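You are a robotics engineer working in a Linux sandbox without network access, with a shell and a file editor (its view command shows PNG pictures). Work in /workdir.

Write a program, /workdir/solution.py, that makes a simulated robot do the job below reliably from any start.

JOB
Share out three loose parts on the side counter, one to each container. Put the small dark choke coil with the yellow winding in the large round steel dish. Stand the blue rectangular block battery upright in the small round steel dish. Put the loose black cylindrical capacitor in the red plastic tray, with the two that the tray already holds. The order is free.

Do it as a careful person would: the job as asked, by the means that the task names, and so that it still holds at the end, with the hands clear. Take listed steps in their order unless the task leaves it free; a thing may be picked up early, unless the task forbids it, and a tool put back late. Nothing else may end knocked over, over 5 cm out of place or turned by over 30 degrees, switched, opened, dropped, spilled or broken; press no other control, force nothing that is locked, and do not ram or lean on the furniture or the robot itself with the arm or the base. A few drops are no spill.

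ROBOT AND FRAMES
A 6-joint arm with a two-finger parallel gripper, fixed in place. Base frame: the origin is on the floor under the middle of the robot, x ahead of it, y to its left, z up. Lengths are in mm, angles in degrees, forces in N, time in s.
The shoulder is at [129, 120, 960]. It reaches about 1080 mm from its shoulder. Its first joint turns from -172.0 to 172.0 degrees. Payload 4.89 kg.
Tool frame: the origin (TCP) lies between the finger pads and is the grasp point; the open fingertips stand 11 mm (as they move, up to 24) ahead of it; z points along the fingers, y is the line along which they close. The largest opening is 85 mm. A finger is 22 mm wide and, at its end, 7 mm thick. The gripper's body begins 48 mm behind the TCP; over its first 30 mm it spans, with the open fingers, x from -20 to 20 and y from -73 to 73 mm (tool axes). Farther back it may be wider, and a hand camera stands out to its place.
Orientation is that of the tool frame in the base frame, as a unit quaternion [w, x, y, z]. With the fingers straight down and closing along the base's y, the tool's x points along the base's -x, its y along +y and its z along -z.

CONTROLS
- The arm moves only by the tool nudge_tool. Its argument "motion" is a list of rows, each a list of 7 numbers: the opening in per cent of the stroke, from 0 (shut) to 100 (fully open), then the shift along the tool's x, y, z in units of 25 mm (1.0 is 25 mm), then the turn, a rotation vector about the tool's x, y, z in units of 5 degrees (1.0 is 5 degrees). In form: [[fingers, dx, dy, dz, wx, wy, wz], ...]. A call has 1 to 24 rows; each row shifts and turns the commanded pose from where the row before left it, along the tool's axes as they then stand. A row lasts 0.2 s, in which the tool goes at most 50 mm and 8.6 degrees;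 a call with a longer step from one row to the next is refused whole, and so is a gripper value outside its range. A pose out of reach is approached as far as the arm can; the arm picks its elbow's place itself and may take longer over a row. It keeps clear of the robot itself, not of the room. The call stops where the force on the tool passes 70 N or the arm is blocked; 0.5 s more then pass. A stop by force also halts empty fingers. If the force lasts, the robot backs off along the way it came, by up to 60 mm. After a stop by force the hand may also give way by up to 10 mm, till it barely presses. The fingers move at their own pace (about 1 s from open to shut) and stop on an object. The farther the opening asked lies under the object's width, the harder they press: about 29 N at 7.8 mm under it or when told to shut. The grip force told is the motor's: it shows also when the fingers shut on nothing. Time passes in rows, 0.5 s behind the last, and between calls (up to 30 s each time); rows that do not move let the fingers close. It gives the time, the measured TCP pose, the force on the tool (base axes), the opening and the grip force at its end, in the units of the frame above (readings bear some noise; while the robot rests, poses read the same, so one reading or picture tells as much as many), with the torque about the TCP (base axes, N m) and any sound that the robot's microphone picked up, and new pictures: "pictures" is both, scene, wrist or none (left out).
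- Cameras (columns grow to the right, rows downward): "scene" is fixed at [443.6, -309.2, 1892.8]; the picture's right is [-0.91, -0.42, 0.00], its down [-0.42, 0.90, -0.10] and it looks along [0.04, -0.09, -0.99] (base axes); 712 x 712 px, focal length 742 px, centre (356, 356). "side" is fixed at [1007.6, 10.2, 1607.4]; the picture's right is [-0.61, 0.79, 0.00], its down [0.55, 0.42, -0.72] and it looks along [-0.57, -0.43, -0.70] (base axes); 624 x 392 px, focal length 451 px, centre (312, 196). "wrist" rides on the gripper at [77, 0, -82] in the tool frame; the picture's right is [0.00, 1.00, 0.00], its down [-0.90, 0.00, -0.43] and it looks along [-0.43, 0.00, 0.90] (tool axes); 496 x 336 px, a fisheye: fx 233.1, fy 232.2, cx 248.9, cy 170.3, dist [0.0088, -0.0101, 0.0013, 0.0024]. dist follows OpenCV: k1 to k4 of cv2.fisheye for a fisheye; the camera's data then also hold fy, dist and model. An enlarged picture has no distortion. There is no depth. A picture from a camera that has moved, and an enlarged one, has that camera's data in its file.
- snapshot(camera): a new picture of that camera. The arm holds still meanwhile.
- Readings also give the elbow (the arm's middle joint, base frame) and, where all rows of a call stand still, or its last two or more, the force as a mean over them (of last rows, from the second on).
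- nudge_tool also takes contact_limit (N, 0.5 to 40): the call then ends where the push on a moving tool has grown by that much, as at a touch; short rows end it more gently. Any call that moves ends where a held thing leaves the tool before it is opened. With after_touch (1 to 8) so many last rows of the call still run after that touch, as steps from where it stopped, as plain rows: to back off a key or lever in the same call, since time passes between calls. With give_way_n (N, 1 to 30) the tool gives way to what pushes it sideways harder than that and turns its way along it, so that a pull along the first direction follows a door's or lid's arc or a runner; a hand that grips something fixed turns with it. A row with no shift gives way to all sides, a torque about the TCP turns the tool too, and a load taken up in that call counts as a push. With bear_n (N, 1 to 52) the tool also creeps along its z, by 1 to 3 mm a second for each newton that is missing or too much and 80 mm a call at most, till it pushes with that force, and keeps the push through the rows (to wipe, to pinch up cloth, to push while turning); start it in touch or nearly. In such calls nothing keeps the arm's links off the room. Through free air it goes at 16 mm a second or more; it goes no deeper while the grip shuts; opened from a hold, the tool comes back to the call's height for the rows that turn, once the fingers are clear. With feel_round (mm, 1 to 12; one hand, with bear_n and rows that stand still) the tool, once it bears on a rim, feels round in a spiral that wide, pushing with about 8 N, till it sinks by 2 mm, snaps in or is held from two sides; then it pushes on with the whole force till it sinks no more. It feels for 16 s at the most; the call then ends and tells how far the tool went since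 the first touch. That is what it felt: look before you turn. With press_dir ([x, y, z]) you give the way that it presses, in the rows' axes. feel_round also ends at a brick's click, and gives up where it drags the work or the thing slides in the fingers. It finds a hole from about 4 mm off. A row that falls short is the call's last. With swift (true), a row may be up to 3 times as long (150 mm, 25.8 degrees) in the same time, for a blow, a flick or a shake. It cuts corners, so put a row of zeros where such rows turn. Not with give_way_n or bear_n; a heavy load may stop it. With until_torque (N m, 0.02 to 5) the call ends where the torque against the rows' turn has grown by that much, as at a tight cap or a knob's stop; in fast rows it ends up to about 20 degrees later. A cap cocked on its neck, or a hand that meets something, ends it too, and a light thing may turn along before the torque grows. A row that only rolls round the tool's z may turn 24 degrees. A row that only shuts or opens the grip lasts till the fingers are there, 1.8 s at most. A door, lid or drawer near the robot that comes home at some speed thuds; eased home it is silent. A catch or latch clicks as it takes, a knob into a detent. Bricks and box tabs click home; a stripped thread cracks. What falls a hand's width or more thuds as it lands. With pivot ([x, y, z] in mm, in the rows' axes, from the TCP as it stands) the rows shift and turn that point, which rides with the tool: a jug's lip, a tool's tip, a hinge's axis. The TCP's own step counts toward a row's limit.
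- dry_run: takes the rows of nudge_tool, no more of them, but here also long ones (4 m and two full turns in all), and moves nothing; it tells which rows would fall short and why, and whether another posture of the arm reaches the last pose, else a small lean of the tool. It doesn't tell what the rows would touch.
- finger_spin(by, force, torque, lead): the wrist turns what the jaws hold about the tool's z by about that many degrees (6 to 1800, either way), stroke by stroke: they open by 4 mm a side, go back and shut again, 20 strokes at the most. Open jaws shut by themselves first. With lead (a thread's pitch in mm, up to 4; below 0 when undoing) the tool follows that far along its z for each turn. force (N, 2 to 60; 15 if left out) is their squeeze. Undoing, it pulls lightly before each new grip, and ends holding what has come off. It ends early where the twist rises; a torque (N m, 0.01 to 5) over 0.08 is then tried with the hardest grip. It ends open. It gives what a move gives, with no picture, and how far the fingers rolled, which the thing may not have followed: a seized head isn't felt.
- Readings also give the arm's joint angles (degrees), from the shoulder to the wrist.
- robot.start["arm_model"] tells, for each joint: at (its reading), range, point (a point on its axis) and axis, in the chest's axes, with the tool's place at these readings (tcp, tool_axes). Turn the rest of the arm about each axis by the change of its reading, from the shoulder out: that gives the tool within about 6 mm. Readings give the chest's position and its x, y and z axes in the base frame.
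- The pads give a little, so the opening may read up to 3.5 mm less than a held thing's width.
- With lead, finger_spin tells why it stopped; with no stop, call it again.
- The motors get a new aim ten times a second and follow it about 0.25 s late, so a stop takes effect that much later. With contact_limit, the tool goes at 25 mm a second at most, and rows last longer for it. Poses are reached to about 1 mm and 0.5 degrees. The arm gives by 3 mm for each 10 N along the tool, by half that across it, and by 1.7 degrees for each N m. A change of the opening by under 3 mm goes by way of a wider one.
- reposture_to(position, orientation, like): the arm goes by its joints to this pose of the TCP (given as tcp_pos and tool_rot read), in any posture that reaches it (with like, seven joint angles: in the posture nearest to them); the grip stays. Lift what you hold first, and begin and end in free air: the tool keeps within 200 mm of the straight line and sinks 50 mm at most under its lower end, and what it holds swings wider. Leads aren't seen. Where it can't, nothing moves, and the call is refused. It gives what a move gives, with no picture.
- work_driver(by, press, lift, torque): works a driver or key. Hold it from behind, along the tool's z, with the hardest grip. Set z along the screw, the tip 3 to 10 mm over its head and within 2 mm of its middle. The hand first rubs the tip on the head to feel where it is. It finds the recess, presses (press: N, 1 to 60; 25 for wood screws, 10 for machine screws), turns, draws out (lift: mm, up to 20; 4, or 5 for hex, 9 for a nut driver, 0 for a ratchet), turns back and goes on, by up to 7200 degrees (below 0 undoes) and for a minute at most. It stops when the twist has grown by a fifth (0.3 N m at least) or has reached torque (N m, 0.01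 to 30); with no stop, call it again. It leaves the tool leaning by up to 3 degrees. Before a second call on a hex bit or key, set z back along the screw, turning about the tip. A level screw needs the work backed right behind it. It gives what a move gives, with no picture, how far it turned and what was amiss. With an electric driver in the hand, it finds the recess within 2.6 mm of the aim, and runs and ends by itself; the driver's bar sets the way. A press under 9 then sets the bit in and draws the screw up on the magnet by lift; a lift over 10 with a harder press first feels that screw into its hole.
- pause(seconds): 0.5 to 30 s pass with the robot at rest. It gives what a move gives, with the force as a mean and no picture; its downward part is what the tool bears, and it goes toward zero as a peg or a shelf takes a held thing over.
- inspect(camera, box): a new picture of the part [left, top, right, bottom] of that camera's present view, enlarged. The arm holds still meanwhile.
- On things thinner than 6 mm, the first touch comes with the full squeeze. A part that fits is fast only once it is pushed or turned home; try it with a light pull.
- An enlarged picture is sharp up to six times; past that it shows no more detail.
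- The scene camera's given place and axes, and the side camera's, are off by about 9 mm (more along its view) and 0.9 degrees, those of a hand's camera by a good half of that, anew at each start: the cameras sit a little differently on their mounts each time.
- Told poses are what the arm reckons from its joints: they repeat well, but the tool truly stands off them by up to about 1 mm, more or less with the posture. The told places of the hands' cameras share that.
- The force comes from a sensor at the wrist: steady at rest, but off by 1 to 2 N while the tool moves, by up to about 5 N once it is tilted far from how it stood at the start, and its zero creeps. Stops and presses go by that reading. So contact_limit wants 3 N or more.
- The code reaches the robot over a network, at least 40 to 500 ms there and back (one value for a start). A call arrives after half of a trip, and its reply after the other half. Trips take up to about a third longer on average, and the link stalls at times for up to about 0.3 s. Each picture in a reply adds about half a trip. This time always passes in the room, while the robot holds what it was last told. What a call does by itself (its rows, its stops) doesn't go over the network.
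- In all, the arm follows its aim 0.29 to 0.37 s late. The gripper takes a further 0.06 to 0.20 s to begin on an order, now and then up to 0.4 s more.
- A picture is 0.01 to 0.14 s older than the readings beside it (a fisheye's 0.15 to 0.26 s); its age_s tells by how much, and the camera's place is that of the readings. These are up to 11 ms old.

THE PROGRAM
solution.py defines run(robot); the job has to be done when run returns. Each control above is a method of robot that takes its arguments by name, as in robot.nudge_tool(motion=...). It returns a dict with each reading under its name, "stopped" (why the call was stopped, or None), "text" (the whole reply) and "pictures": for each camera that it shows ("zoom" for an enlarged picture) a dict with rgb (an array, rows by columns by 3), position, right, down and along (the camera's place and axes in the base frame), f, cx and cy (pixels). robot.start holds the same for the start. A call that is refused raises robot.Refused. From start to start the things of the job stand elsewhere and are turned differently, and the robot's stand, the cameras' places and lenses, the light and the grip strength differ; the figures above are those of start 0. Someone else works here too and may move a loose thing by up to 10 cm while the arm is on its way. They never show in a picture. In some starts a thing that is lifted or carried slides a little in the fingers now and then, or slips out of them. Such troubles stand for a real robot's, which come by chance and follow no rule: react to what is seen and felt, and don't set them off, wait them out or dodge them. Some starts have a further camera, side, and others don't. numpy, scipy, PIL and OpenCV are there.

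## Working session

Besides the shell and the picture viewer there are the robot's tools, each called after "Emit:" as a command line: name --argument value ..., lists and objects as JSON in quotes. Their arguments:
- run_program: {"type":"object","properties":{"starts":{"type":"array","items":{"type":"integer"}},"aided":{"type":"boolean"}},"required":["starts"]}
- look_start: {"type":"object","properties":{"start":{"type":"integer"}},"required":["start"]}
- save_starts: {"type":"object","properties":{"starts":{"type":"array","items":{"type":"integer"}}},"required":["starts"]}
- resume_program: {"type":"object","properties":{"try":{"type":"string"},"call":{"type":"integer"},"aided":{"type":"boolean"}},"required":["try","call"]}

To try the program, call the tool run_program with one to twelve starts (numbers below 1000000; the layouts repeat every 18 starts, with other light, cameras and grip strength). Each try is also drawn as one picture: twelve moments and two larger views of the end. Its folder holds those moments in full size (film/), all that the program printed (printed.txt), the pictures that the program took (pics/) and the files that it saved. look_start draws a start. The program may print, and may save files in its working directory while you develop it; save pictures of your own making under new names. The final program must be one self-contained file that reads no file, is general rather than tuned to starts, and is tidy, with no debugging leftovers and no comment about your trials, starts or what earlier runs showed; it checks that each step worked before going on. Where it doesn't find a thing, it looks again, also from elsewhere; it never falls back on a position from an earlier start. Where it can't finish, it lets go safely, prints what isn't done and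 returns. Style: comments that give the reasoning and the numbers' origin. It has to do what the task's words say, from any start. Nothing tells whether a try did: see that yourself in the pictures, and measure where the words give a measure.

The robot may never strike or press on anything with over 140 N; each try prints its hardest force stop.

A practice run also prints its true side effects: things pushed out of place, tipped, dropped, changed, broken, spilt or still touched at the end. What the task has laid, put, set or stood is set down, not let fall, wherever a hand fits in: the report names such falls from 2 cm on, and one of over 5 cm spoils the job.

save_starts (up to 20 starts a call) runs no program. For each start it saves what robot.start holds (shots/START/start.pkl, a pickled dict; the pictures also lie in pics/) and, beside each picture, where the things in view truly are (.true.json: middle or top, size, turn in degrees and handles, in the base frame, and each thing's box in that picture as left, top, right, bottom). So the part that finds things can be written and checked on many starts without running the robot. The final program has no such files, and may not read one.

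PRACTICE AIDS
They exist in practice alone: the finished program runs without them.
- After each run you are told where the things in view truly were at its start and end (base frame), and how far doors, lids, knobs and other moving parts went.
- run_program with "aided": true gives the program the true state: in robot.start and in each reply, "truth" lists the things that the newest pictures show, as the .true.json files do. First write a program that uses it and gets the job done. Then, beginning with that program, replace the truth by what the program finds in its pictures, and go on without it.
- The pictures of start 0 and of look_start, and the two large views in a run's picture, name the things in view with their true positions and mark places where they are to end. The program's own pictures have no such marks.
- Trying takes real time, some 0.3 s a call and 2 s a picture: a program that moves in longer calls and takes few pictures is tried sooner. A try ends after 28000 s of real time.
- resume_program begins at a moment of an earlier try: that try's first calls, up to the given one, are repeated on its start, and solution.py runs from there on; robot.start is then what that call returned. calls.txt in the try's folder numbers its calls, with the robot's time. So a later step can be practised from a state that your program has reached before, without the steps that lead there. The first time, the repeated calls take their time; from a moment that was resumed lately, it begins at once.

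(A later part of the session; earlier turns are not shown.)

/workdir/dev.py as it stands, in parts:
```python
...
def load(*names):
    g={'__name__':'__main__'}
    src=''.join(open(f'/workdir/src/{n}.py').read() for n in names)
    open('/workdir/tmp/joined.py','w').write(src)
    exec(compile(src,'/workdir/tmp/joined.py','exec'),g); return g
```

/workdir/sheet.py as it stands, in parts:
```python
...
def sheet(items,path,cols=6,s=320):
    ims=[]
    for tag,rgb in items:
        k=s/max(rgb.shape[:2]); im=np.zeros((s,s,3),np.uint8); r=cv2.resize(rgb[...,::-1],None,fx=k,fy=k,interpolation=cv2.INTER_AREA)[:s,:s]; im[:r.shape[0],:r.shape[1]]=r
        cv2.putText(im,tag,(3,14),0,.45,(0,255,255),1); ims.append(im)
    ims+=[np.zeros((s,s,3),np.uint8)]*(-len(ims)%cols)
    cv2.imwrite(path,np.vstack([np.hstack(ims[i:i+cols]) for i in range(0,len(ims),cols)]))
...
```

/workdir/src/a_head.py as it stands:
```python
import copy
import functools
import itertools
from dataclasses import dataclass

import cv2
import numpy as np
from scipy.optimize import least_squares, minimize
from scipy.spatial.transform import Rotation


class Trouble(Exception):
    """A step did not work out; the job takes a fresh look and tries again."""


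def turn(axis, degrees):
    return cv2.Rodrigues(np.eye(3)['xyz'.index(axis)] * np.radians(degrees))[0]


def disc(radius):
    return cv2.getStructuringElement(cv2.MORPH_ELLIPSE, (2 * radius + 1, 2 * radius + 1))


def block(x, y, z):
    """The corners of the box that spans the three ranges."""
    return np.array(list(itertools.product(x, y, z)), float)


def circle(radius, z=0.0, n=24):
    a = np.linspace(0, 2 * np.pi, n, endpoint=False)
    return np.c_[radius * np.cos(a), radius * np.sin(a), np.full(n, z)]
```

```bash
cd /workdir && cat src/f_job.py; cat src/z_debug.py; cat build.sh dev.py sheet.py
```

```text
HOMES = {BATTERY: SMALL_DISH, CAPACITOR: TRAY, CHOKE: LARGE_DISH}
COUNTER_GUESS = 790.0   # bench height; only the first guess of the calibration, which measures it
TRAY_FLOOR = 4.0        # thickness of the tray's floor
CLUTTER_HEIGHT = 36     # no other thing that lies about is higher (the glue gun is the highest)
OVERHEAD = 175.0        # TCP over the counter at which the tips pass 25 mm over the tray
ASIDE = np.array([480.0, 100.0, 1150.0, 0.0, 0.0])    # ahead of the robot, off the side counter
GOOD_MATCH = 0.6        # right things match by 0.7 to 0.95, look-alikes by under 0.55
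GOOD_RIM = 0.42         # a dish's rim scores 0.5 to 0.85, other round edges under 0.35
ENOUGH_ROOM = 12.0      # clearance beyond which a grasp is no safer
SLIDE = 18.0            # how far a part may slide down in the fingers and still be held


@dataclass
class Grasp:
    pose: np.ndarray    # of the tool at the pick
    width: float        # of the part between the pads
    opening: float      # of the fingers on the way down
    swing: float        # change of tilt between pick and place
    load: np.ndarray    # the part's corners in the tool frame
    room: float


class Counter:
    """What is known of the things on the counter, and how pictures bring it up to date."""

    def __init__(self, centre):
        self.centre, self.height = centre, centre[2]
        self.things = {}                    # by kind
        self.old_capacitors = []
        self.clutter = np.zeros((0, 3))     # spots that other things cover, round the last close look

    def container_at(self, point):
        """The container whose outline holds the point, if any."""
        for kind in (SMALL_DISH, LARGE_DISH, TRAY):
            if kind in self.things:
                x, y, _ = (point - self.things[kind].centre) @ self.things[kind].axes
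                if (abs(x) < 70 and abs(y) < 112) if kind is TRAY else np.hypot(x, y) < kind.rim - 5:
                    return kind
        return None

    def floor_at(self, point):
        kind = self.container_at(point)
        return self.height + (0 if kind is None else TRAY_FLOOR if kind is TRAY else kind.floor)

    def is_home(self, part):
        if self.container_at(part.centre) is not HOMES[part.kind]:
            return False
        # The battery's foot (16 mm to a corner) has to be on the dish's flat floor.
        off = np.linalg.norm((part.centre - self.things[HOMES[part.kind]].centre)[:2])
        return part.kind is not BATTERY or (part.upright and off < SMALL_DISH.flat - 12)

    def walls_between(self, eye, point):
        """The tray's walls that have the eye on one side and the point on the other."""
        tray = self.things.get(TRAY)
        if tray is None:
            return []
        ends = (np.array([eye, point]) - tray.centre) @ tray.axes
        return [tray.place(wall) for (_, wall), across in zip(TRAY.pieces, (0, 0, 1, 1))
                if np.prod(ends[:, across] - wall[:, across].mean()) < 0]

    def candidates(self, view, kind):
        """Well matching things of the kind in the view, the best first."""
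        if isinstance(kind, Dish):
            dish = find_dish(view, kind, self.height)
            return [dish] if dish.match > GOOD_RIM else []
        found = []
        for spot in blobs(view, kind, self.height + np.ptp(kind.corners[:, 2]) / 2):
            if kind is TRAY:
                found.append(fit(view, kind, spot, self.height))
            elif kind is not OLD_CAPACITOR or self.container_at(spot) is TRAY:
                clear = view.without(self.walls_between(view.eye, spot))
                thing = fit(clear, kind, spot, self.floor_at(spot))
                # Of the two sizes of capacitor, a blob is the one that it matches better.
                other = {CAPACITOR: OLD_CAPACITOR, OLD_CAPACITOR: CAPACITOR}.get(kind)
                if other is None or thing.match > fit(clear, other, spot, self.floor_at(spot)).match:
                    found.append(thing)
        return sorted((thing for thing in found if thing.match > GOOD_MATCH), key=self.doubt)

    @staticmethod
    def doubt(thing):
        """A standing part shows more to know it by (bright top, terminals) than a lying one."""
        return -thing.match - 0.1 * thing.upright

    def update(self, views, kind):
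        """Notes where the views show the thing; tells whether they do."""
        found = [thing for view in views for thing in self.candidates(view, kind)]
        if found:
            self.things[kind] = min(found, key=self.doubt)
        return bool(found)

    def update_tray_contents(self, views):
        """Notes the two capacitors that the tray holds; tells whether both were seen."""
        found = []
        for thing in sorted((t for view in views for t in self.candidates(view, OLD_CAPACITOR)), key=self.doubt):
            if all(np.linalg.norm(thing.centre - other.centre) > 12 for other in found):
                found.append(thing)
        if len(found) >= 2:
            self.old_capacitors = found[:2]
        return len(found) >= 2

    def update_clutter(self, view, part):
        """Notes whatever dark or coloured lies round the part and is none of the known things."""
        plan = view.plan(np.r_[part.centre[:2], self.height], 150, 1.0)
        marked = np.any([evidence(plan, colour) > 0 for colour in ('dark', 'yellow', 'blue')], 0)
        # What is dark over more than 60 mm is no thing but the depth beyond the counter's edge.
        depth = cv2.morphologyEx((marked | ~plan.seen).astype(np.uint8), cv2.MORPH_OPEN, disc(30))
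        known = [part.corners]
        for kind, thing in self.things.items():
            if isinstance(kind, Dish):
                known.append(thing.place(np.vstack([circle(kind.rim, kind.height), circle(kind.flat)])))
            elif kind is TRAY:
                known.append(thing.corners)
        marked &= (cv2.dilate(depth, disc(2)) == 0) & ~plan.mask(known, 4)
        marked = cv2.morphologyEx(marked.astype(np.uint8), cv2.MORPH_OPEN, disc(1))
        self.clutter = plan.lift(np.argwhere(marked)[:, ::-1], self.height)

    def obstacles(self, but=None):
        obstacles = Obstacles(self.centre)
        for thing in [*self.things.values(), *self.old_capacitors]:
            if thing.kind is not but:
                obstacles.add(thing)
        obstacles.add_spots(self.clutter, CLUTTER_HEIGHT)
        return obstacles


class Planner:
    """Chooses poses and paths that the arm reaches with room to spare."""

    def __init__(self, arm, counter, but=None):
        self.arm, self.counter, self.obstacles = arm, counter, counter.obstacles(but)

    def reaches(self, pose):
        """The links are 60 mm in radius; they keep 15 mm more from things and from the counter."""
        links = self.arm.links(pose)
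        return (links is not None and self.obstacles.clearance(links) > 75
                and links[:, 2].min() > self.counter.height + CLUTTER_HEIGHT + 75)

    def works_at(self, pose):
        """In reach, and so is the way up from there, which is longer beside or inside the tray."""
        points = carried(hand_points(40), pose) * (1, 1, 0) + (0, 0, self.counter.height + 100)
        rise = 160 if self.obstacles.clearance(points) < 30 else 80
        return self.reaches(pose) and self.reaches(pose + rise * UPWARD)

    def yaws(self, first, step):
        """Yaws `step` apart within the wrist's range, which is half a turn each way of the arm's heading."""
        heading = self.arm.reading['joint angles'][0]
        yaws = first % step + step * np.arange(-400 // step, 400 // step)
        return yaws[abs(yaws - heading) < 200]

    def turning_cost(self, yaw):
        return abs(yaw - self.arm.pose[3]) / 100

    def viewpoint(self, eye, target):
        """A pose that puts the hand camera at the eye, with the target well inside its picture."""
        options = []
        for yaw, tilt in itertools.product(self.yaws(0, 20), (-15, 0, 15, 30)):
            axes = orient(yaw, tilt)
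            sight = axes.T @ (target - eye) / np.linalg.norm(target - eye)
            # The best line of sight lies 12 degrees off the tool's z, clear of the fingers.
            astray = np.degrees(np.arccos(np.clip(sight @ (-0.21, 0, 0.978), -1, 1)))
            options.append((astray / 10 + self.turning_cost(yaw), np.r_[eye - axes @ HAND_EYE, yaw, tilt]))
        for _, pose in sorted(options, key=lambda option: option[0]):
            pose[2] = max(pose[2], self.counter.height + OVERHEAD)
            if self.reaches(pose):
                return pose
        raise Trouble('there is no view of the place within reach')

    def grasps(self, part):
        """All ways to pinch the part, each with its worth in mm of clearance."""
        floor, top = part.corners[:, 2].min(), part.corners[:, 2].max()
        level = next(axis for axis in part.axes.T if abs(axis[2]) < 0.5)
        round_ = part.kind is CAPACITOR and part.upright
        fallen = part.kind is BATTERY and not part.upright
        for yaw in self.yaws(np.degrees(np.arctan2(level[1], level[0])), 15 if round_ else 90):
            camera_side, closing, _ = orient(yaw, 0).T
            width = round(np.ptp(part.corners @ closing))
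            tilts, swing, centre = (0, -15, 15, 25, -25, 35), 0, part.centre
            if fallen:
                # To stand it up, pinch across it with the hand leaning one way and put it down
                # with the hand leaning the other way, a quarter turn on, terminals up.
                along = part.axes[:, 2] @ camera_side
                if abs(along) < 0.5:
                    continue
                swing, centre = 90 * np.sign(along), part.centre + 4 * part.axes[:, 2]
                tilts = (-45, -35) if along > 0 else (45, 55)
            # A deep bite (of the pad's middle under the top) leaves the part more room to slide.
            for tilt, (bite, bite_cost), (play, play_cost) in itertools.product(
                    tilts, ((20, 0), (9, 3)), ((16, 0), (9, 3))):
                axes = orient(yaw, tilt)
                # The pad's middle is 9 mm behind the tip; its lowest corner stays 4 mm off the floor.
                lowest = floor + 4 + 9 * abs(axes[2, 2]) + 11 * abs(axes[2, 0])
                pad = np.r_[centre[:2], max(top - bite, lowest)]
                pose = np.r_[pad - (tip_ahead(width) - 9) * axes[:, 2], yaw, tilt]
                room = float(self.obstacles.clearance(carried(hand_points(width + play), pose)))
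                hidden = self.is_hidden(part, carried(HAND_EYE, self.hover(part, pose)))
                worth = (min(room, ENOUGH_ROOM) - bite_cost - play_cost - 4 * hidden
                         - abs(tilt) / 15 - width / 20 - self.turning_cost(yaw))
                yield worth, Grasp(pose, width, width + play, swing, (part.corners - pose[:3]) @ axes, room)

    @staticmethod
    def hover(part, pose):
        """Straight above the grasp, with the fingertips 25 mm over the part."""
        return pose + (part.corners[:, 2].max() + 50 - pose[2]) * UPWARD

    def is_hidden(self, part, eye):
        """Whether the line of sight to the part's middle runs through a wall of the tray."""
        line = np.linspace(part.centre, eye, 100)
        u, v = self.obstacles.cells(line).T
        tops = self.obstacles.tops[v, u]
        return bool(((tops > 100) & (line[:, 2] < self.counter.height + tops + 10)).any())

    def grasp(self, part):
        """The grasp that is best for picking and placing together."""
        best, best_worth, places = None, -np.inf, {}
        for worth, grasp in sorted(self.grasps(part), key=lambda option: -option[0]):
            if worth + ENOUGH_ROOM < best_worth:
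                break
            if grasp.room < 1.5 or not self.works_at(grasp.pose):
                continue
            key = (grasp.width, grasp.swing, round(grasp.pose[2]), grasp.pose[4])
            if key not in places:
                places[key] = self.place(grasp, HOMES[part.kind])[0]
            if worth + places[key] > best_worth:
                best, best_worth = grasp, worth + places[key]
        if best is None:
            raise Trouble('there is no room to grasp it')
        return best

    def place(self, grasp, home):
        """The best pose in which to set the held part down in the container, with its worth."""
        container = self.counter.things[home]
        leeway = {SMALL_DISH: 8, LARGE_DISH: 30, TRAY: 48}[home]
        shifts = block(*[np.linspace(-leeway, leeway, 9 if home is TRAY else 5)] * 2, (0,))
        shifts = shifts[np.linalg.norm(shifts, axis=1) <= leeway]
        spots = container.place(shifts)
        spots[:, 2] = self.counter.floor_at(container.centre)
        points = np.vstack([hand_points(grasp.width + 12), grasp.load])
        tilt, options = grasp.pose[4] + grasp.swing, []
        for yaw in self.yaws(np.degrees(np.arctan2(container.axes[1, 0], container.axes[0, 0])), 15):
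            axes = orient(yaw, tilt)
            load = grasp.load @ axes.T
            foot = np.r_[(load.min(0) + load.max(0))[:2] / 2, load[:, 2].min()]
            rooms = self.obstacles.clearance((spots - foot)[:, None] + points @ axes.T)
            worths = np.minimum(rooms, ENOUGH_ROOM) - np.linalg.norm(shifts, axis=1) / leeway * 3
            options += [(worth - self.turning_cost(yaw), np.r_[spot - foot, yaw, tilt])
                        for worth, spot, room in zip(worths, spots, rooms) if room > 4]
        for worth, pose in sorted(options, key=lambda option: -option[0]):
            if self.works_at(pose):
                return worth, pose
        return -np.inf, None

    def path(self, goal, points):
        """Up, across and down to the goal, with the points 30 mm over everything on the way.

        Where the straight way across leaves the arm's reach, it bends in toward the robot.
        """
        start = self.arm.pose
        lowest = self.counter.height + CLUTTER_HEIGHT + 30
        for inward, level in itertools.product((0, 0.1, 0.2, 0.3), min(start[2], goal[2]) + np.arange(0, 260, 10)):
            first, last = (pose + max(level - pose[2], 0) * UPWARD for pose in (start, goal))
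            bend = (first + last) / 2 * (1 - inward, 1 - inward, 1, 1, 1)
            poses = np.vstack([np.linspace(first, bend, 15), np.linspace(bend, last, 15)])
            swept = np.vstack([carried(points, pose) for pose in poses])
            if (swept[:, 2].min() > lowest and self.obstacles.clearance(swept) > 30
                    and all(self.reaches(pose) for pose in poses[:2:-3])):
                return [first, bend, last, goal] if inward else [first, last, goal]
        raise Trouble('there is no free way there')


class Job:
    def __init__(self, robot):
        self.robot, self.arm = robot, Arm(robot)
        self.mount_errors = {'wrist': np.zeros(6), 'scene': np.zeros(6)}
        self.counter = Counter(np.array([*ASIDE[:2], COUNTER_GUESS]))
        self.held = None    # (kind, grasp) while the fingers are round a part
< truncated lines 277-331 >
...          pose = np.r_[target + sight * height / sight[2] - axes @ HAND_EYE, yaw, tilt]
                pose = next(filter(planner.reaches, (pose * (k, k, 1, 1, 1) for k in np.arange(1, 0.6, -0.03))), None)
                if pose is not None:
                    self.arm.move(pose)
                    views.append(self.hand_picture(target, 250))
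            result = calibrate(views, scene, self.counter.centre)
            if result is not None:
                self.mount_errors = {'wrist': result[:6], 'scene': result[6:12]}
                self.counter = Counter(np.r_[centre[:2], result[12]])
                return
        raise Trouble('the cameras could not be calibrated')

    def survey(self, kinds):
        """Seeks the things all over the counter: with the scene camera, then with the hand's."""
        scene = self.overview()
        missing = [kind for kind in kinds if kind in HOMES or not self.counter.update([scene], kind)]
        # Small parts want more detail: three by three overlapping tiles, where there is counter.
        size = np.array(scene.seen.shape[::-1])
        bright = scene.logs().min(0) > -0.4
        tiles = []
        for corner in block((0, 0.3, 0.6), (0, 0.3, 0.6), (0,))[:, :2]:
            (left, top), (right, bottom) = (corner * size).astype(int), ((corner + 0.4) * size).astype(int)
            if missing and bright[top:bottom, left:right].mean() > 0.03:
                tiles.append(self.picture('scene', (left, top, right, bottom)))
        missing = [kind for kind in missing if not self.counter.update(tiles, kind)]
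        if TRAY in self.counter.things:
            self.counter.update_tray_contents(tiles)
        for shift in block((0, -200, 200), (0, -200, 200), (0,)):
            if missing:
                try:
                    view = self.look_from_above(self.counter.centre + shift, 220, height=340)
                except Trouble:
                    continue
                missing = [kind for kind in missing if not self.counter.update([view], kind)]
        return missing

    def examine(self, kind):
        """The part as seen from straight above, where its rest and its neighbours show best."""
        counter = self.counter
        for _ in range(4):
            if kind not in counter.things and self.survey([kind]):
                break
            spot = counter.things[kind].centre
            # The picture reaches 130 mm round the spot, in case someone has moved the part.
            view = self.look_from_above(spot, 130)
            if not counter.update([view], kind):
                del counter.things[kind]
                continue
            part = counter.things[kind]
            if np.linalg.norm((part.centre - spot)[:2]) > 30:
                continue
            counter.update_clutter(view, part)
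            if kind is BATTERY and not part.upright:
                self.find_terminals(part)
            return part
        raise Trouble('it is nowhere to be seen')

    def find_terminals(self, battery):
        """Turns a lying battery end for end if need be, after a slanting look at each end."""
        plainness = []
        for end in (1, -1):
            try:
                view = self.look_from_above(battery.centre, 50, shift=end * 130 * battery.axes[:2, 2])
            except Trouble:
                plainness.append(0.85)      # between a plain end and one with terminals
                continue
            face = view.mask([battery.place(block((-10, 10), (-5, 5), (22 * end,)))], 0) & view.seen
            plainness.append((evidence(view, 'blue')[face] > 0).mean() if face.any() else 0.85)
        if plainness[0] > plainness[1]:
            battery.centre = battery.centre - 3 * battery.axes[:, 2]
            battery.axes = turn('z', 180) @ battery.axes

    # Moving

    def travel(self, planner, goal):
        points = hand_points(round(self.arm.gap))
        if self.held:
            points = np.vstack([points, self.held[1].load])
        for pose in planner.path(goal, points):
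            self.arm.move(pose, 25 if self.held else 40)
            if self.held:
                self.check_hold()

    def check_hold(self):
        """The fingers are told to shut, so they close up as soon as the part has left them."""
        kind, grasp = self.held
        if self.arm.gap < grasp.width - 6:
            self.held = None
            raise Trouble('it slipped out of the fingers')

    def pick(self, part, grasp, planner):
        arm = self.arm
        arm.fingers(grasp.opening)
        hover = planner.hover(part, grasp.pose)
        self.travel(planner, hover + 25 * UPWARD)
        arm.move(hover, 15)
        # A last look from close by: the part may have been moved while the arm was on its way.
        view = self.hand_picture(part.centre, 55)
        if not planner.is_hidden(part, view.eye):
            again, _ = settle(view.without(self.counter.walls_between(view.eye, part.centre)), part)
            shift = again.centre - part.centre
            twist = Rotation.from_matrix(again.axes @ part.axes.T).as_rotvec(degrees=True)[2]
            if part.kind is CAPACITOR and part.upright:
                twist = 0
            if again.match < GOOD_MATCH - 0.1 or np.linalg.norm(shift) > 5 or abs(twist) > 10:
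                raise Trouble('it is no longer where it was')
            grasp.pose = grasp.pose + np.r_[shift / 2, 0, 0]
        arm.move(planner.hover(part, grasp.pose))
        if arm.feel(grasp.pose, 5):
            raise Trouble('the hand met something on its way down')
        arm.fingers(0)
        if abs(arm.gap - grasp.width) > 5:
            arm.fingers(grasp.opening)
            raise Trouble('the fingers did not close on it as planned')
        self.held = part.kind, grasp
        arm.move(arm.pose + 30 * UPWARD, 10)
        self.check_hold()

    def set_down(self, pose):
        """Lowers the held part till it stands, and only then lets go."""
        arm, (kind, grasp) = self.arm, self.held
        arm.move(np.r_[pose[:2], arm.pose[2], pose[3:]])
        touched = arm.feel(pose + (SLIDE + 4) * UPWARD, 5)
        self.check_hold()
        if touched:
            raise Trouble('something is in the way of setting it down')
        # A touch counts once a second one comes at the same height.
        heights = [np.inf]
        while len(heights) < 2 or abs(heights[-1] - heights[-2]) > 1.5:
            touched = arm.feel(pose - 7 * UPWARD, 1.5)
            self.check_hold()
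            heights.append(arm.pose[2])
            if not touched or len(heights) > 6:
                raise Trouble('no support was felt under it')
        if heights[-1] > pose[2] + SLIDE:
            raise Trouble('it came to rest too high')
        arm.fingers(grasp.width + 12)
        self.held = None
        self.counter.things[kind].centre = carried(grasp.load.mean(0), arm.pose)
        arm.move(arm.pose + 45 * UPWARD, 10)

    def put(self, planner):
        """Carries the held part over its container, makes sure of that, and sets the part down."""
        kind, grasp = self.held
        counter, home = self.counter, HOMES[kind]
        rim = 125 if home is TRAY else home.height
        for _ in range(3):
            _, pose = planner.place(grasp, home)
            if pose is None:
                raise Trouble(f'there is no room in the {home.name}')
            foot = carried(grasp.load, pose)[:, 2].min()
            self.travel(planner, pose + (counter.height + rim + 32 - foot) * UPWARD)
            before = counter.things[home]
            view = self.hand_picture(before.centre, 200 if home is TRAY else home.rim + 50)
            if not counter.update([view], home):
                if not counter.update([self.look_from_above(before.centre, 250, height=340)], home):
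                    if self.survey([home]):
                        raise Trouble(f'the {home.name} is nowhere to be seen')
            elif np.linalg.norm(counter.things[home].centre - before.centre) < 8 and (home is not TRAY or counter.old_capacitors):
                counter.things[home] = before
                return self.set_down(pose)
            if home is TRAY:
                counter.update_tray_contents([self.look_from_above(counter.things[home].centre, 130, height=320)])
            planner = Planner(self.arm, counter, but=kind)
        raise Trouble(f'the {home.name} does not stay in its place')

    def recover(self):
        """Leaves the hand empty and clear; a part still held goes back where it was taken."""
        arm = self.arm
        if self.held:
            kind, grasp = self.held
            try:
                self.check_hold()
                self.travel(Planner(arm, self.counter, but=kind), grasp.pose + 70 * UPWARD)
                self.set_down(grasp.pose)
            except Trouble:
                if self.held:
                    arm.feel(np.r_[arm.pose[:2], self.counter.height, arm.pose[3:]], 3)
                    arm.fingers(grasp.width + 12)
                    self.held = None
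        arm.move(arm.pose + np.clip(self.counter.height + 110 - arm.pose[2], 0, None) * UPWARD, 15)

    # The job

    def deliver(self, part, patient):
        planner = Planner(self.arm, self.counter, but=part.kind)
        grasp = planner.grasp(part)
        if patient and grasp.room < 5:
            raise Trouble('it is hemmed in; the other parts go first')
        self.pick(part, grasp, planner)
        self.put(planner)

    def work(self):
        """Returns the parts that are not known to be in their places."""
        self.calibrate()
        self.survey([TRAY, SMALL_DISH, LARGE_DISH, *HOMES])
        counter = self.counter
        tries = {kind: 0 for kind in HOMES}
        lost = [kind for kind in HOMES if HOMES[kind] not in counter.things]
        queue = [kind for kind in HOMES if kind not in lost]
        # A part leaves the queue once it is seen in its place. Handling any part puts the others
        # back at the queue's end, so the job ends with all three seen and none touched since.
        while queue:
            kind = queue[0]
            try:
                part = self.examine(kind)
                if counter.is_home(part):
                    queue.pop(0)
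                    continue
                if tries[kind] >= 6:
                    raise Trouble('it will not stay in its place')
                self.deliver(part, patient=tries[kind] == 0 and len(queue) > 1)
                queue += [other for other in HOMES if other not in queue + lost]
            except (Trouble, self.robot.Refused) as trouble:
                print(f'{kind.name}: {trouble}')
                self.recover()
                queue.pop(0)
                (lost if tries[kind] >= 6 else queue).append(kind)
            tries[kind] += 1
        return lost


def run(robot):
    job = Job(robot)
    undone = list(HOMES)
    try:
        undone = job.work()
        job.travel(Planner(job.arm, job.counter), ASIDE)
    except (Trouble, robot.Refused) as trouble:
        print(f'Stopped: {trouble}')
    for kind in undone:
        print(f'Not done: the {kind.name} is not known to be in the {HOMES[kind].name}.')
    if not undone:
        print('Done: each part was seen in its container.')


# ---- development only ----
import pickle, time
_LOG = open('log.txt', 'w'); _SHOTS = []
def _log(*a): print(*a, file=_LOG, flush=True)
def _r(p): return np.round(p, 1).tolist()
def _t(t): return f'{t.kind.name}@{_r(t.centre)} yaw {np.degrees(np.arctan2(t.axes[1,0],t.axes[0,0])):.0f} z{_r(t.axes[:,2])} m{t.match:.2f}'
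def _wrap(cls, name, after):
    old = getattr(cls, name)
    def new(self, *a, **k):
        t0 = time.process_time()
        try:
            out = old(self, *a, **k)
        except Trouble as e:
            _log('  !', name, e); raise
        after(self, out, time.process_time() - t0, *a, **k); return out
    setattr(cls, name, new)
_wrap(Arm, 'glide', lambda s, o, dt, goal, step, **k: _log('    go', _r(goal), 'err', _r(s.pose - goal), 'STOP' if o else '', 'gap', s.gap, 'F', s.reading['wrist_force'], 't', s.reading['time_s'], (s.reading['stopped'] or '')[:70], [l for l in s.reading['text'].split('\n') if 'sound' in l or 'heard' in l] or ''))
_wrap(Counter, 'candidates', lambda s, o, dt, view, kind: _log('  cand', len(_SHOTS) - 1, kind.name, f'{dt:.1f}s', *[_t(t) for t in o]) if o else None)
_wrap(Planner, 'grasp', lambda s, o, dt, part: _log('PLAN', part.kind.name, _r(o.pose), o.width, o.opening, o.swing, f'room {o.room:.1f} {dt:.1f}s'))
_wrap(Planner, 'place', lambda s, o, dt, g, h: _log('  place', h.name, round(o[0], 1), None if o[1] is None else _r(o[1]), f'{dt:.1f}s'))
_wrap(Planner, 'path', lambda s, o, dt, *a: _log('  path', len(o), f'{dt:.1f}s') if dt > 1 or len(o) > 3 else None)
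_wrap(Job, 'picture', lambda s, o, dt, *a: _SHOTS.append(dict(rgb=o.rgb, seen=o.seen, eye=o.eye, axes=o.axes, focal=o.focal, middle=o.middle, cam=a[0], held=bool(s.held), t=s.arm.reading['time_s'], height=s.counter.height)))
_wrap(Job, 'calibrate', lambda s, o, dt: _log('CAL', _r(s.counter.centre), _r(s.mount_errors['wrist']), _r(s.mount_errors['scene']), f'{dt:.1f}s'))
_wrap(Job, 'survey', lambda s, o, dt, k: _log('SURVEY', f'{dt:.1f}s', 'missing', [m.name for m in o], *['\n   ' + _t(t) for t in [*s.counter.things.values(), *s.counter.old_capacitors]]))
_wrap(Job, 'examine', lambda s, o, dt, k: _log('EXAMINE', _t(o), 'home' if s.counter.is_home(o) else '', len(s.counter.clutter)))
_wrap(Job, 'pick', lambda s, o, dt, *a: _log('PICKED', s.arm.gap))
_wrap(Job, 'set_down', lambda s, o, dt, *a: _log('SET'))
_settle = settle
def settle(view, thing):
    out = _settle(view, thing)
    if thing.match: _log('  settle', len(_SHOTS) - 1, _t(out[0]), _r(out[0].centre - thing.centre))
    return out
_run = run
def run(robot):
    try:
        _run(robot)
    finally:
        pickle.dump(_SHOTS, open('views.pkl', 'wb'))
#!/bin/sh
cd /workdir/src; cat a_head.py b_view.py c_cal.py d_find.py e_hand.py f_job.py $@ > ../solution.py; python3 -m py_compile ../solution.py
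import pickle,glob,time,sys,os,numpy as np
np.set_printoptions(suppress=True,linewidth=200,precision=2)
def load(*names):
    g={'__name__':'__main__'}
    src=''.join(open(f'/workdir/src/{n}.py').read() for n in names)
    open('/workdir/tmp/joined.py','w').write(src)
    exec(compile(src,'/workdir/tmp/joined.py','exec'),g); return g
import pickle,cv2,numpy as np,sys
def sheet(items,path,cols=6,s=320):
    ims=[]
    for tag,rgb in items:
        k=s/max(rgb.shape[:2]); im=np.zeros((s,s,3),np.uint8); r=cv2.resize(rgb[...,::-1],None,fx=k,fy=k,interpolation=cv2.INTER_AREA)[:s,:s]; im[:r.shape[0],:r.shape[1]]=r
        cv2.putText(im,tag,(3,14),0,.45,(0,255,255),1); ims.append(im)
    ims+=[np.zeros((s,s,3),np.uint8)]*(-len(ims)%cols)
    cv2.imwrite(path,np.vstack([np.hstack(ims[i:i+cols]) for i in range(0,len(ims),cols)]))
if __name__=='__main__':
    S=pickle.load(open(sys.argv[1]+'/shots.pkl','rb'))
    sheet([(t[0],t[1]['rgb']) for t in S],'tmp/a.png',7,260)
```

```bash
cd /workdir && sed -n 275,335p src/f_job.py; tail -n +120 runs/007_start1/log.txt | cut -c1-200 | head -20; grep -v "    go" runs/007_start13/log.txt | cut -c1-260 | head -70
```

```text
        self.counter = Counter(np.array([*ASIDE[:2], COUNTER_GUESS]))
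        self.held = None    # (kind, grasp) while the fingers are round a part

    # Looking

    def picture(self, camera, box):
        """An enlarged picture: sharper than the plain one, and free of the fisheye's distortion."""
        reply = self.robot.inspect(camera=camera, box=[int(edge) for edge in box])
        view = View.of(reply['pictures']['zoom']).remounted(self.mount_errors[camera])
        pieces = finger_pieces(self.arm.gap)
        if self.held:
            load = self.held[1].load
            pieces.append(np.vstack([load, load - SLIDE * self.arm.axes[2]]))
        return view.without([piece @ self.arm.axes.T + self.arm.pose[:3] for piece in pieces])

    def hand_picture(self, target, half):
        """What the hand camera shows within `half` mm of the target."""
        lens = self.robot.start['pictures']['wrist']
        sight = self.arm.axes.T @ (target - self.arm.pose[:3]) - HAND_EYE
        x, y, z = np.array([[0, 1, 0], [-0.902, 0, -0.431], [-0.431, 0, 0.902]]) @ sight
        # In a fisheye the distance from the centre goes with the angle off the axis.
        pixel = (lens['cx'], lens['cy']) + np.array([x, y]) * lens['f'] * np.arctan2(np.hypot(x, y), z) / max(np.hypot(x, y), 1e-6)
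        size = np.array(lens['rgb'].shape[1::-1])
        radius = min(lens['f'] * np.arctan(half / np.linalg.norm(sight)), 140)
        pixel = np.clip(pixel, radius, size - radius)
        return self.picture('wrist', [*(pixel - radius), *(pixel + radius)])

    def look_from_above(self, spot, half, shift=(0, 0), height=280):
        target = np.r_[spot[:2], self.counter.height]
        planner = Planner(self.arm, self.counter)
        self.travel(planner, planner.viewpoint(target + (*shift, height), target))
        return self.hand_picture(target, half)

    def overview(self):
        """The scene camera's picture with the arm out of its way."""
        self.travel(Planner(self.arm, self.counter), ASIDE)
        picture = self.robot.snapshot(camera='scene')['pictures']['scene']
        return View.of(picture).remounted(self.mount_errors['scene'])

    def calibrate(self):
        """Measures how both cameras really sit, and the counter's height."""
        self.arm.move(self.arm.pose + max(ASIDE[2] - self.arm.pose[2], 0) * UPWARD)
        self.arm.move(ASIDE)
        scene = View.of(self.robot.snapshot(camera='scene')['pictures']['scene'])
        grey = scene.lift(np.argwhere(abs(scene.logs() - scene.logs().mean(0)).max(0) + abs(scene.logs().mean(0)) / 10 < 0.05)[:, ::-1], COUNTER_GUESS)
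        distance = np.linalg.norm(grey[:, :2], axis=1)
        centre = np.median(grey[(distance > 550) & (distance < 800)], 0)
        for closer in (1.0, 0.9):
            self.counter = Counter(centre * (closer, closer, 1))
            planner, views = Planner(self.arm, self.counter), []
            # Turns about the vertical show the camera's sideways error, tilts and changes of
            # height its error along the view, and different aims the scale.
            for yaw, tilt, height, *aim in ((40, 0, 300, 60, 0), (40, 25, 340, -50, -40), (-45, 0, 380, 0, 0),
                                            (-130, 25, 320, 30, -60), (-130, 0, 340, -40, 50)):
                axes, target = orient(yaw, tilt), self.counter.centre + (*aim, 0)
                sight = axes @ (-0.21, 0, 0.978)
                pose = np.r_[target + sight * height / sight[2] - axes @ HAND_EYE, yaw, tilt]
                pose = next(filter(planner.reaches, (pose * (k, k, 1, 1, 1) for k in np.arange(1, 0.6, -0.03))), None)
                if pose is not None:
                    self.arm.move(pose)
                    views.append(self.hand_picture(target, 250))
  ! glide the arm fell short of its aim
  ! examine the arm fell short of its aim
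  ! glide the arm fell short of its aim
  ! examine the arm fell short of its aim
  ! glide the arm fell short of its aim
  ! examine the arm fell short of its aim
  ! glide the arm fell short of its aim
  ! examine the arm fell short of its aim
  ! glide the arm fell short of its aim
  ! examine the arm fell short of its aim
  ! glide the arm fell short of its aim
  ! examine the arm fell short of its aim
  ! glide the arm fell short of its aim
  ! examine the arm fell short of its aim
  ! glide the arm fell short of its aim
  ! examine the arm fell short of its aim
    go [480.0, 100.0, 1150.0, 0.0, 0.0] err [-0.8, 0.0, 0.0, -0.1, -0.2]  gap 44.6 F [-0.4, -0.7, -0.1] t 225.1  
    go [480.0, 100.0, 1150.0, 0.0, 0.0] err [0.3, 0.0, 0.0, -0.1, 0.2]  gap 44.6 F [-0.5, -0.3, 0.3] t 226.8  
CAL [537.4, -352.6, 790.2] [-2.4, 0.2, -4.7, 0.1, -0.5, 0.1] [-10.3, -6.7, -12.0, 0.5, 0.4, -0.2] 4.5s
  cand 4 tray 0.6s tray@[271.2, -313.6, 852.7] yaw -140 z[0.0, 0.0, 1.0] m0.97
  cand 4 small dish 0.3s small dish@[456.2, -498.3, 790.2] yaw 0 z[0.0, 0.0, 1.0] m0.68
  cand 4 large dish 0.3s large dish@[690.5, -486.4, 790.2] yaw 0 z[0.0, 0.0, 1.0] m0.64
  cand 12 battery 5.1s battery@[476.5, 839.3, 803.2] yaw 18 z[0.9, 0.3, 0.0] m0.67 battery@[886.4, 815.5, 803.2] yaw 55 z[0.6, 0.8, 0.0] m0.66 battery@[475.3, 527.0, 803.2] yaw 90 z[-0.0, 1.0, 0.0] m0.63 battery@[473.7, 531.5, 803.2] yaw 96 z[-0.1, 1.0, 0.0] m
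  cand 12 battery 1.2s battery@[-24.5, 85.2, 798.7] yaw 32 z[-0.5, 0.8, 0.0] m0.73
  cand 12 battery 0.5s battery@[559.7, 514.0, 798.7] yaw 90 z[-1.0, -0.0, 0.0] m0.76
  cand 12 battery 0.4s battery@[563.5, -169.6, 814.2] yaw 77 z[0.0, 0.0, 1.0] m0.82
  cand 12 capacitor 2.0s capacitor@[691.5, 810.7, 800.7] yaw 164 z[0.3, 1.0, 0.0] m0.80 capacitor@[527.2, 1087.8, 800.7] yaw 97 z[1.0, 0.1, 0.0] m0.79 capacitor@[842.8, 779.1, 800.7] yaw -180 z[-0.0, 1.0, 0.0] m0.77 capacitor@[387.8, 929.2, 800.7] yaw 141 z[0.
  cand 12 capacitor 0.8s capacitor@[63.0, 248.8, 800.7] yaw 53 z[-0.8, 0.6, 0.0] m0.64 capacitor@[192.5, -178.7, 804.7] yaw 4 z[-0.1, 1.0, 0.0] m0.64 capacitor@[162.7, -190.8, 804.7] yaw 10 z[-0.2, 1.0, 0.0] m0.63
  cand 12 capacitor 0.8s capacitor@[229.4, -144.6, 800.7] yaw 171 z[0.2, 1.0, 0.0] m0.64 capacitor@[123.4, -218.3, 804.7] yaw -167 z[-0.2, 1.0, 0.0] m0.63 capacitor@[171.8, -192.6, 804.7] yaw -167 z[-0.2, 1.0, 0.0] m0.62 capacitor@[-93.1, -224.8, 800.7] yaw 53
  cand 12 capacitor 4.6s capacitor@[944.0, 55.6, 800.7] yaw 89 z[1.0, -0.0, 0.0] m0.78 capacitor@[487.1, 429.6, 800.7] yaw 61 z[-0.9, 0.5, 0.0] m0.77 capacitor@[487.6, 429.3, 800.7] yaw 61 z[-0.9, 0.5, 0.0] m0.77 capacitor@[1090.7, 315.2, 800.7] yaw 4 z[-0.1, 
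  cand 12 capacitor 1.3s capacitor@[369.6, -254.2, 805.2] yaw 2 z[0.0, 0.0, 1.0] m0.81 capacitor@[654.5, -358.8, 800.7] yaw 135 z[0.7, 0.7, 0.0] m0.70 capacitor@[193.5, -184.5, 804.7] yaw -173 z[-0.1, 1.0, 0.0] m0.65 capacitor@[220.7, -158.9, 804.7] yaw 2 z[-0
  cand 12 capacitor 0.9s capacitor@[369.6, -254.3, 805.2] yaw 10 z[0.0, 0.0, 1.0] m0.77 capacitor@[153.7, -220.8, 804.7] yaw 8 z[-0.1, 1.0, 0.0] m0.66 capacitor@[229.2, -148.2, 800.7] yaw 179 z[0.0, 1.0, 0.0] m0.62
  cand 12 capacitor 2.0s capacitor@[1237.4, -348.7, 800.7] yaw 15 z[0.3, -1.0, 0.0] m0.80 capacitor@[1056.3, -486.0, 800.7] yaw -42 z[0.7, 0.7, 0.0] m0.76 capacitor@[761.1, -500.1, 800.7] yaw 164 z[0.3, 1.0, 0.0] m0.73 capacitor@[761.8, -498.2, 800.7] yaw -9 z
  cand 12 capacitor 1.2s capacitor@[755.8, -494.9, 814.7] yaw 173 z[0.1, 1.0, 0.0] m0.73 capacitor@[643.1, -677.0, 800.7] yaw 16 z[0.3, -1.0, 0.0] m0.62 capacitor@[643.1, -677.5, 800.7] yaw 17 z[0.3, -1.0, 0.0] m0.62
  cand 12 choke 0.4s choke@[575.5, -412.9, 806.2] yaw 127 z[0.0, 0.0, 1.0] m0.90 choke@[575.5, -412.9, 806.2] yaw 127 z[0.0, 0.0, 1.0] m0.90
  cand 12 choke 0.4s choke@[575.4, -413.0, 806.2] yaw 127 z[0.0, 0.0, 1.0] m0.91 choke@[575.5, -413.0, 806.2] yaw 126 z[0.0, 0.0, 1.0] m0.90
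  cand 12 choke 1.3s choke@[575.5, -413.1, 806.2] yaw 127 z[0.0, 0.0, 1.0] m0.91 choke@[575.5, -413.2, 806.2] yaw 128 z[0.0, 0.0, 1.0] m0.91
  cand 12 choke 0.6s choke@[575.4, -413.0, 806.2] yaw 127 z[0.0, 0.0, 1.0] m0.91 choke@[575.6, -413.1, 806.2] yaw 128 z[0.0, 0.0, 1.0] m0.91
SURVEY 29.6s missing [] 
   tray@[271.2, -313.6, 852.7] yaw -140 z[0.0, 0.0, 1.0] m0.97 
   small dish@[456.2, -498.3, 790.2] yaw 0 z[0.0, 0.0, 1.0] m0.68 
   large dish@[690.5, -486.4, 790.2] yaw 0 z[0.0, 0.0, 1.0] m0.64 
   battery@[563.5, -169.6, 814.2] yaw 77 z[0.0, 0.0, 1.0] m0.82 
   capacitor@[369.6, -254.2, 805.2] yaw 2 z[0.0, 0.0, 1.0] m0.81 
   choke@[575.4, -413.0, 806.2] yaw 127 z[0.0, 0.0, 1.0] m0.91
  cand 13 battery 0.2s battery@[562.7, -169.6, 814.2] yaw 83 z[0.0, 0.0, 1.0] m0.85
EXAMINE battery@[562.7, -169.6, 814.2] yaw 83 z[0.0, 0.0, 1.0] m0.85  770
  place small dish 10.7 [456.2, -498.3, 837.0, -15.0, 0.0] 0.1s
  place small dish 12.0 [456.2, -498.3, 837.4, 0.0, 0.0] 0.1s
PLAN battery [562.7, -169.6, 833.4, 83.0, 0.0] 17 33 0 room 74.8 0.4s
  settle 14 battery@[563.3, -169.4, 814.2] yaw 83 z[0.0, 0.0, 1.0] m0.87 [0.6, 0.2, 0.0]
PICKED 17.5
  place small dish 11.9 [456.2, -498.3, 837.4, 90.0, 0.0] 0.1s
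  cand 15 small dish 0.0s small dish@[457.0, -498.4, 790.2] yaw 0 z[0.0, 0.0, 1.0] m0.80
SET
  cand 16 battery 0.7s battery@[456.1, -497.6, 818.2] yaw 89 z[0.0, 0.0, 1.0] m0.91
EXAMINE battery@[456.1, -497.6, 818.2] yaw 89 z[0.0, 0.0, 1.0] m0.91 home 1876
  cand 17 capacitor 0.9s capacitor@[361.4, -393.0, 800.7] yaw 130 z[-0.8, -0.6, 0.0] m0.79
  cand 18 capacitor 0.9s capacitor@[275.5, -405.3, 804.7] yaw -85 z[-1.0, -0.1, 0.0] m0.67
  cand 27 capacitor 2.2s capacitor@[688.8, 810.4, 800.7] yaw 164 z[0.3, 1.0, 0.0] m0.80 capacitor@[526.9, 1087.0, 800.7] yaw 97 z[1.0, 0.1, 0.0] m0.78 capacitor@[388.2, 920.5, 800.7] yaw -134 z[-0.7, 0.7, 0.0] m0.72 capacitor@[321.6, 1076.8, 800.7] yaw 48 z[-0
  cand 27 capacitor 0.9s capacitor@[191.1, -177.9, 804.7] yaw 4 z[-0.1, 1.0, 0.0] m0.65 capacitor@[150.9, -201.2, 804.7] yaw -167 z[-0.2, 1.0, 0.0] m0.64 capacitor@[197.8, -176.5, 804.7] yaw 177 z[0.1, 1.0, 0.0] m0.64 capacitor@[224.7, -157.8, 804.7] yaw 145 z
  cand 27 capacitor 0.7s capacitor@[144.8, -215.8, 804.7] yaw -168 z[-0.2, 1.0, 0.0] m0.64 capacitor@[229.4, -144.6, 800.7] yaw 171 z[0.2, 1.0, 0.0] m0.64 capacitor@[-91.2, -225.8, 800.7] yaw 58 z[-0.8, 0.5, 0.0] m0.62 capacitor@[176.6, -195.8, 804.7] yaw -164
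  cand 27 capacitor 3.3s capacitor@[780.4, -87.5, 800.7] yaw 1 z[-0.0, 1.0, 0.0] m0.80 capacitor@[938.4, 50.1, 800.7] yaw 163 z[0.3, 1.0, 0.0] m0.76 capacitor@[486.6, 429.1, 800.7] yaw 61 z[-0.9, 0.5, 0.0] m0.75 capacitor@[941.2, 51.4, 800.7] yaw 143 z[0.6, 0.
  cand 27 capacitor 0.9s capacitor@[369.6, -254.2, 805.2] yaw 2 z[0.0, 0.0, 1.0] m0.81 capacitor@[654.6, -358.8, 800.7] yaw 134 z[0.7, 0.7, 0.0] m0.70 capacitor@[196.0, -184.5, 804.7] yaw -166 z[-0.2, 1.0, 0.0] m0.67 capacitor@[224.7, -153.8, 804.7] yaw 4 z[-0
  cand 27 capacitor 1.0s capacitor@[369.7, -254.3, 805.2] yaw 8 z[0.0, 0.0, 1.0] m0.76 capacitor@[125.5, -274.9, 804.7] yaw -163 z[-0.3, 1.0, 0.0] m0.65 capacitor@[229.2, -148.2, 800.7] yaw 179 z[0.0, 1.0, 0.0] m0.62
  cand 27 capacitor 1.7s capacitor@[1237.4, -348.7, 800.7] yaw 15 z[0.3, -1.0, 0.0] m0.80 capacitor@[1056.1, -485.8, 800.7] yaw -39 z[0.6, 0.8, 0.0] m0.75 capacitor@[761.3, -498.1, 800.7] yaw -9 z[0.1, 1.0, 0.0] m0.73 capacitor@[753.9, -499.1, 814.7] yaw 165 z
  cand 27 capacitor 1.1s capacitor@[755.7, -494.9, 814.7] yaw 173 z[0.1, 1.0, 0.0] m0.74 capacitor@[642.9, -677.4, 800.7] yaw 18 z[0.3, -0.9, 0.0] m0.62 capacitor@[643.3, -677.7, 800.7] yaw -164 z[0.3, -1.0, 0.0] m0.62
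SURVEY 15.0s missing [] 
   tray@[271.2, -313.6, 852.7] yaw -140 z[0.0, 0.0, 1.0] m0.97 
   small dish@[456.2, -498.3, 790.2] yaw 0 z[0.0, 0.0, 1.0] m0.68 
   large dish@[690.5, -486.4, 790.2] yaw 0 z[0.0, 0.0, 1.0] m0.64 
   battery@[456.1, -497.6, 818.2] yaw 89 z[0.0, 0.0, 1.0] m0.91 
   choke@[575.4, -413.0, 806.2] yaw 127 z[0.0, 0.0, 1.0] m0.91 
   capacitor@[369.6, -254.2, 805.2] yaw 2 z[0.0, 0.0, 1.0] m0.81
  cand 28 capacitor 0.7s capacitor@[369.9, -389.9, 800.7] yaw 43 z[0.7, -0.7, 0.0] m0.75 capacitor@[245.3, -374.6, 804.7] yaw 90 z[-1.0, 0.0, 0.0] m0.70
  ! examine it is nowhere to be seen
  cand 29 choke 0.4s choke@[575.2, -412.9, 806.2] yaw 125 z[0.0, 0.0, 1.0] m0.91 choke@[575.2, -413.0, 806.2] yaw 126 z[0.0, 0.0, 1.0] m0.91
EXAMINE choke@[575.2, -412.9, 806.2] yaw 125 z[0.0, 0.0, 1.0] m0.91  1264
  place large dish 12.0 [690.5, -486.4, 831.5, 0.0, 0.0] 0.1s
PLAN choke [575.2, -412.9, 817.5, -54.5, 0.0] 33 49 0 room 28.0 0.4s
  settle 30 choke@[489.0, -358.7, 806.2] yaw 157 z[0.0, 0.0, 1.0] m0.00 [-86.2, 54.2, 0.0]
  ! pick it is no longer where it was
  cand 31 capacitor 1.1s capacitor@[369.9, -254.8, 805.2] yaw 7 z[0.0, 0.0, 1.0] m0.81 capacitor@[378.0, -339.1, 804.7] yaw -2 z[0.0, 1.0, 0.0] m0.66
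  cand 32 capacitor 0.5s capacitor@[302.2, -407.9, 804.7] yaw 91 z[-1.0, -0.0, 0.0] m0.70
  cand 33 capacitor 0.8s capacitor@[352.0, -334.8, 804.7] yaw -28 z[0.5, 0.9, 0.0] m0.65
  cand 34 capacitor 0.6s capacitor@[369.8, -255.9, 805.2] yaw 8 z[0.0, 0.0, 1.0] m0.61
  ! examine it is nowhere to be seen
  cand 35 choke 0.4s choke@[596.6, -358.1, 806.2] yaw 120 z[0.0, 0.0, 1.0] m0.92 choke@[596.7, -357.9, 806.2] yaw 119 z[0.0, 0.0, 1.0] m0.92
```

```bash
cd /workdir && cat > t6.py <<'E'
import pickle,sys
from sheet import sheet
S=pickle.load(open(sys.argv[1]+'/views.pkl','rb'))
idx=[int(a) for a in sys.argv[2:]] or range(len(S))
n=len(idx)
sheet([(f"{i} {S[i]['cam']}",S[i]['rgb']) for i in idx],'tmp/a.png',7 if n>12 else min(n,3),240 if n>12 else 560)
E
python3 t6.py runs/007_start1; cat t5.py
```

```text
from dev import *
globals().update(load('a_head','b_view','c_cal','d_find'))
cal=pickle.load(open('tmp/cal.pkl','rb'))
N={'block battery':BATTERY,'old choke':CHOKE,'new capacitor':CAPACITOR,'scrap tray':TRAY,'screw dish':SMALL_DISH,'sorting dish':LARGE_DISH}
st={}
for f in list(cal):
    S=pickle.load(open(f,'rb')); x=cal[f]
    for tag,pic,truth,pose,gap in S:
        if not tag.startswith(('pre','over','scene','cal2','dest')) or tag=='scene end': continue
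        v=View.of(pic).remounted(x[6:12] if tag.startswith('scene') else x[:6])
        for t in truth:
            n=t['name']
            if n not in N or (n=='old choke' and t['size'][0]<38) or (n=='screw dish' and 'top' not in t): continue
            wide=tag.startswith(('scene','cal'))
            if not wide and n not in tag: continue
            c=np.array(t.get('centre',t.get('top'))); k=N[n]; t0=time.time()
            C,half=(np.array([550,-380,790.]),450) if wide else (np.r_[c[:2]+[9,-7],790],200 if k is TRAY else 100)
            if isinstance(k,Dish): F=[find_dish(v,k,C,half)]
            else: F=[fit(v,k,s,790) for s in blobs(v,k,C+[0,0,np.ptp(k.corners[:,2])/2],half)]
            good=[a for a in F if np.linalg.norm((a.centre-c)[:2])<12]; bad=[a.match for a in F if np.linalg.norm((a.centre-c)[:2])>=12]
            g=max(good,key=lambda a:a.match) if good else None
            e=np.linalg.norm((g.centre-c)[:2]) if g else 99
            dy=abs((np.degrees(np.arctan2(g.axes[1,0],g.axes[0,0]))-t['yaw']+90)%180-90) if g and k in(BATTERY,CHOKE,TRAY) else 0
            if g and not g.upright: print('mode',f[5:16],tag,n,round(g.match,2))
            if not g: print('miss',f[5:16],tag,n)
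            else: st.setdefault((k.name,tag[:3]),[]).append((e,dy,g.match,max(bad+[0]),time.time()-t0,len(F)))
print('err med,max | yaw med,max | match min,med | false max | time, n')
for k in sorted(st):
    a=np.array(st[k]); print(k,np.array([np.median(a[:,0]),a[:,0].max(),np.median(a[:,1]),a[:,1].max(),a[:,2].min(),np.median(a[:,2]),a[:,3].max(),a[:,4].mean(),a[:,5].mean()]))
```

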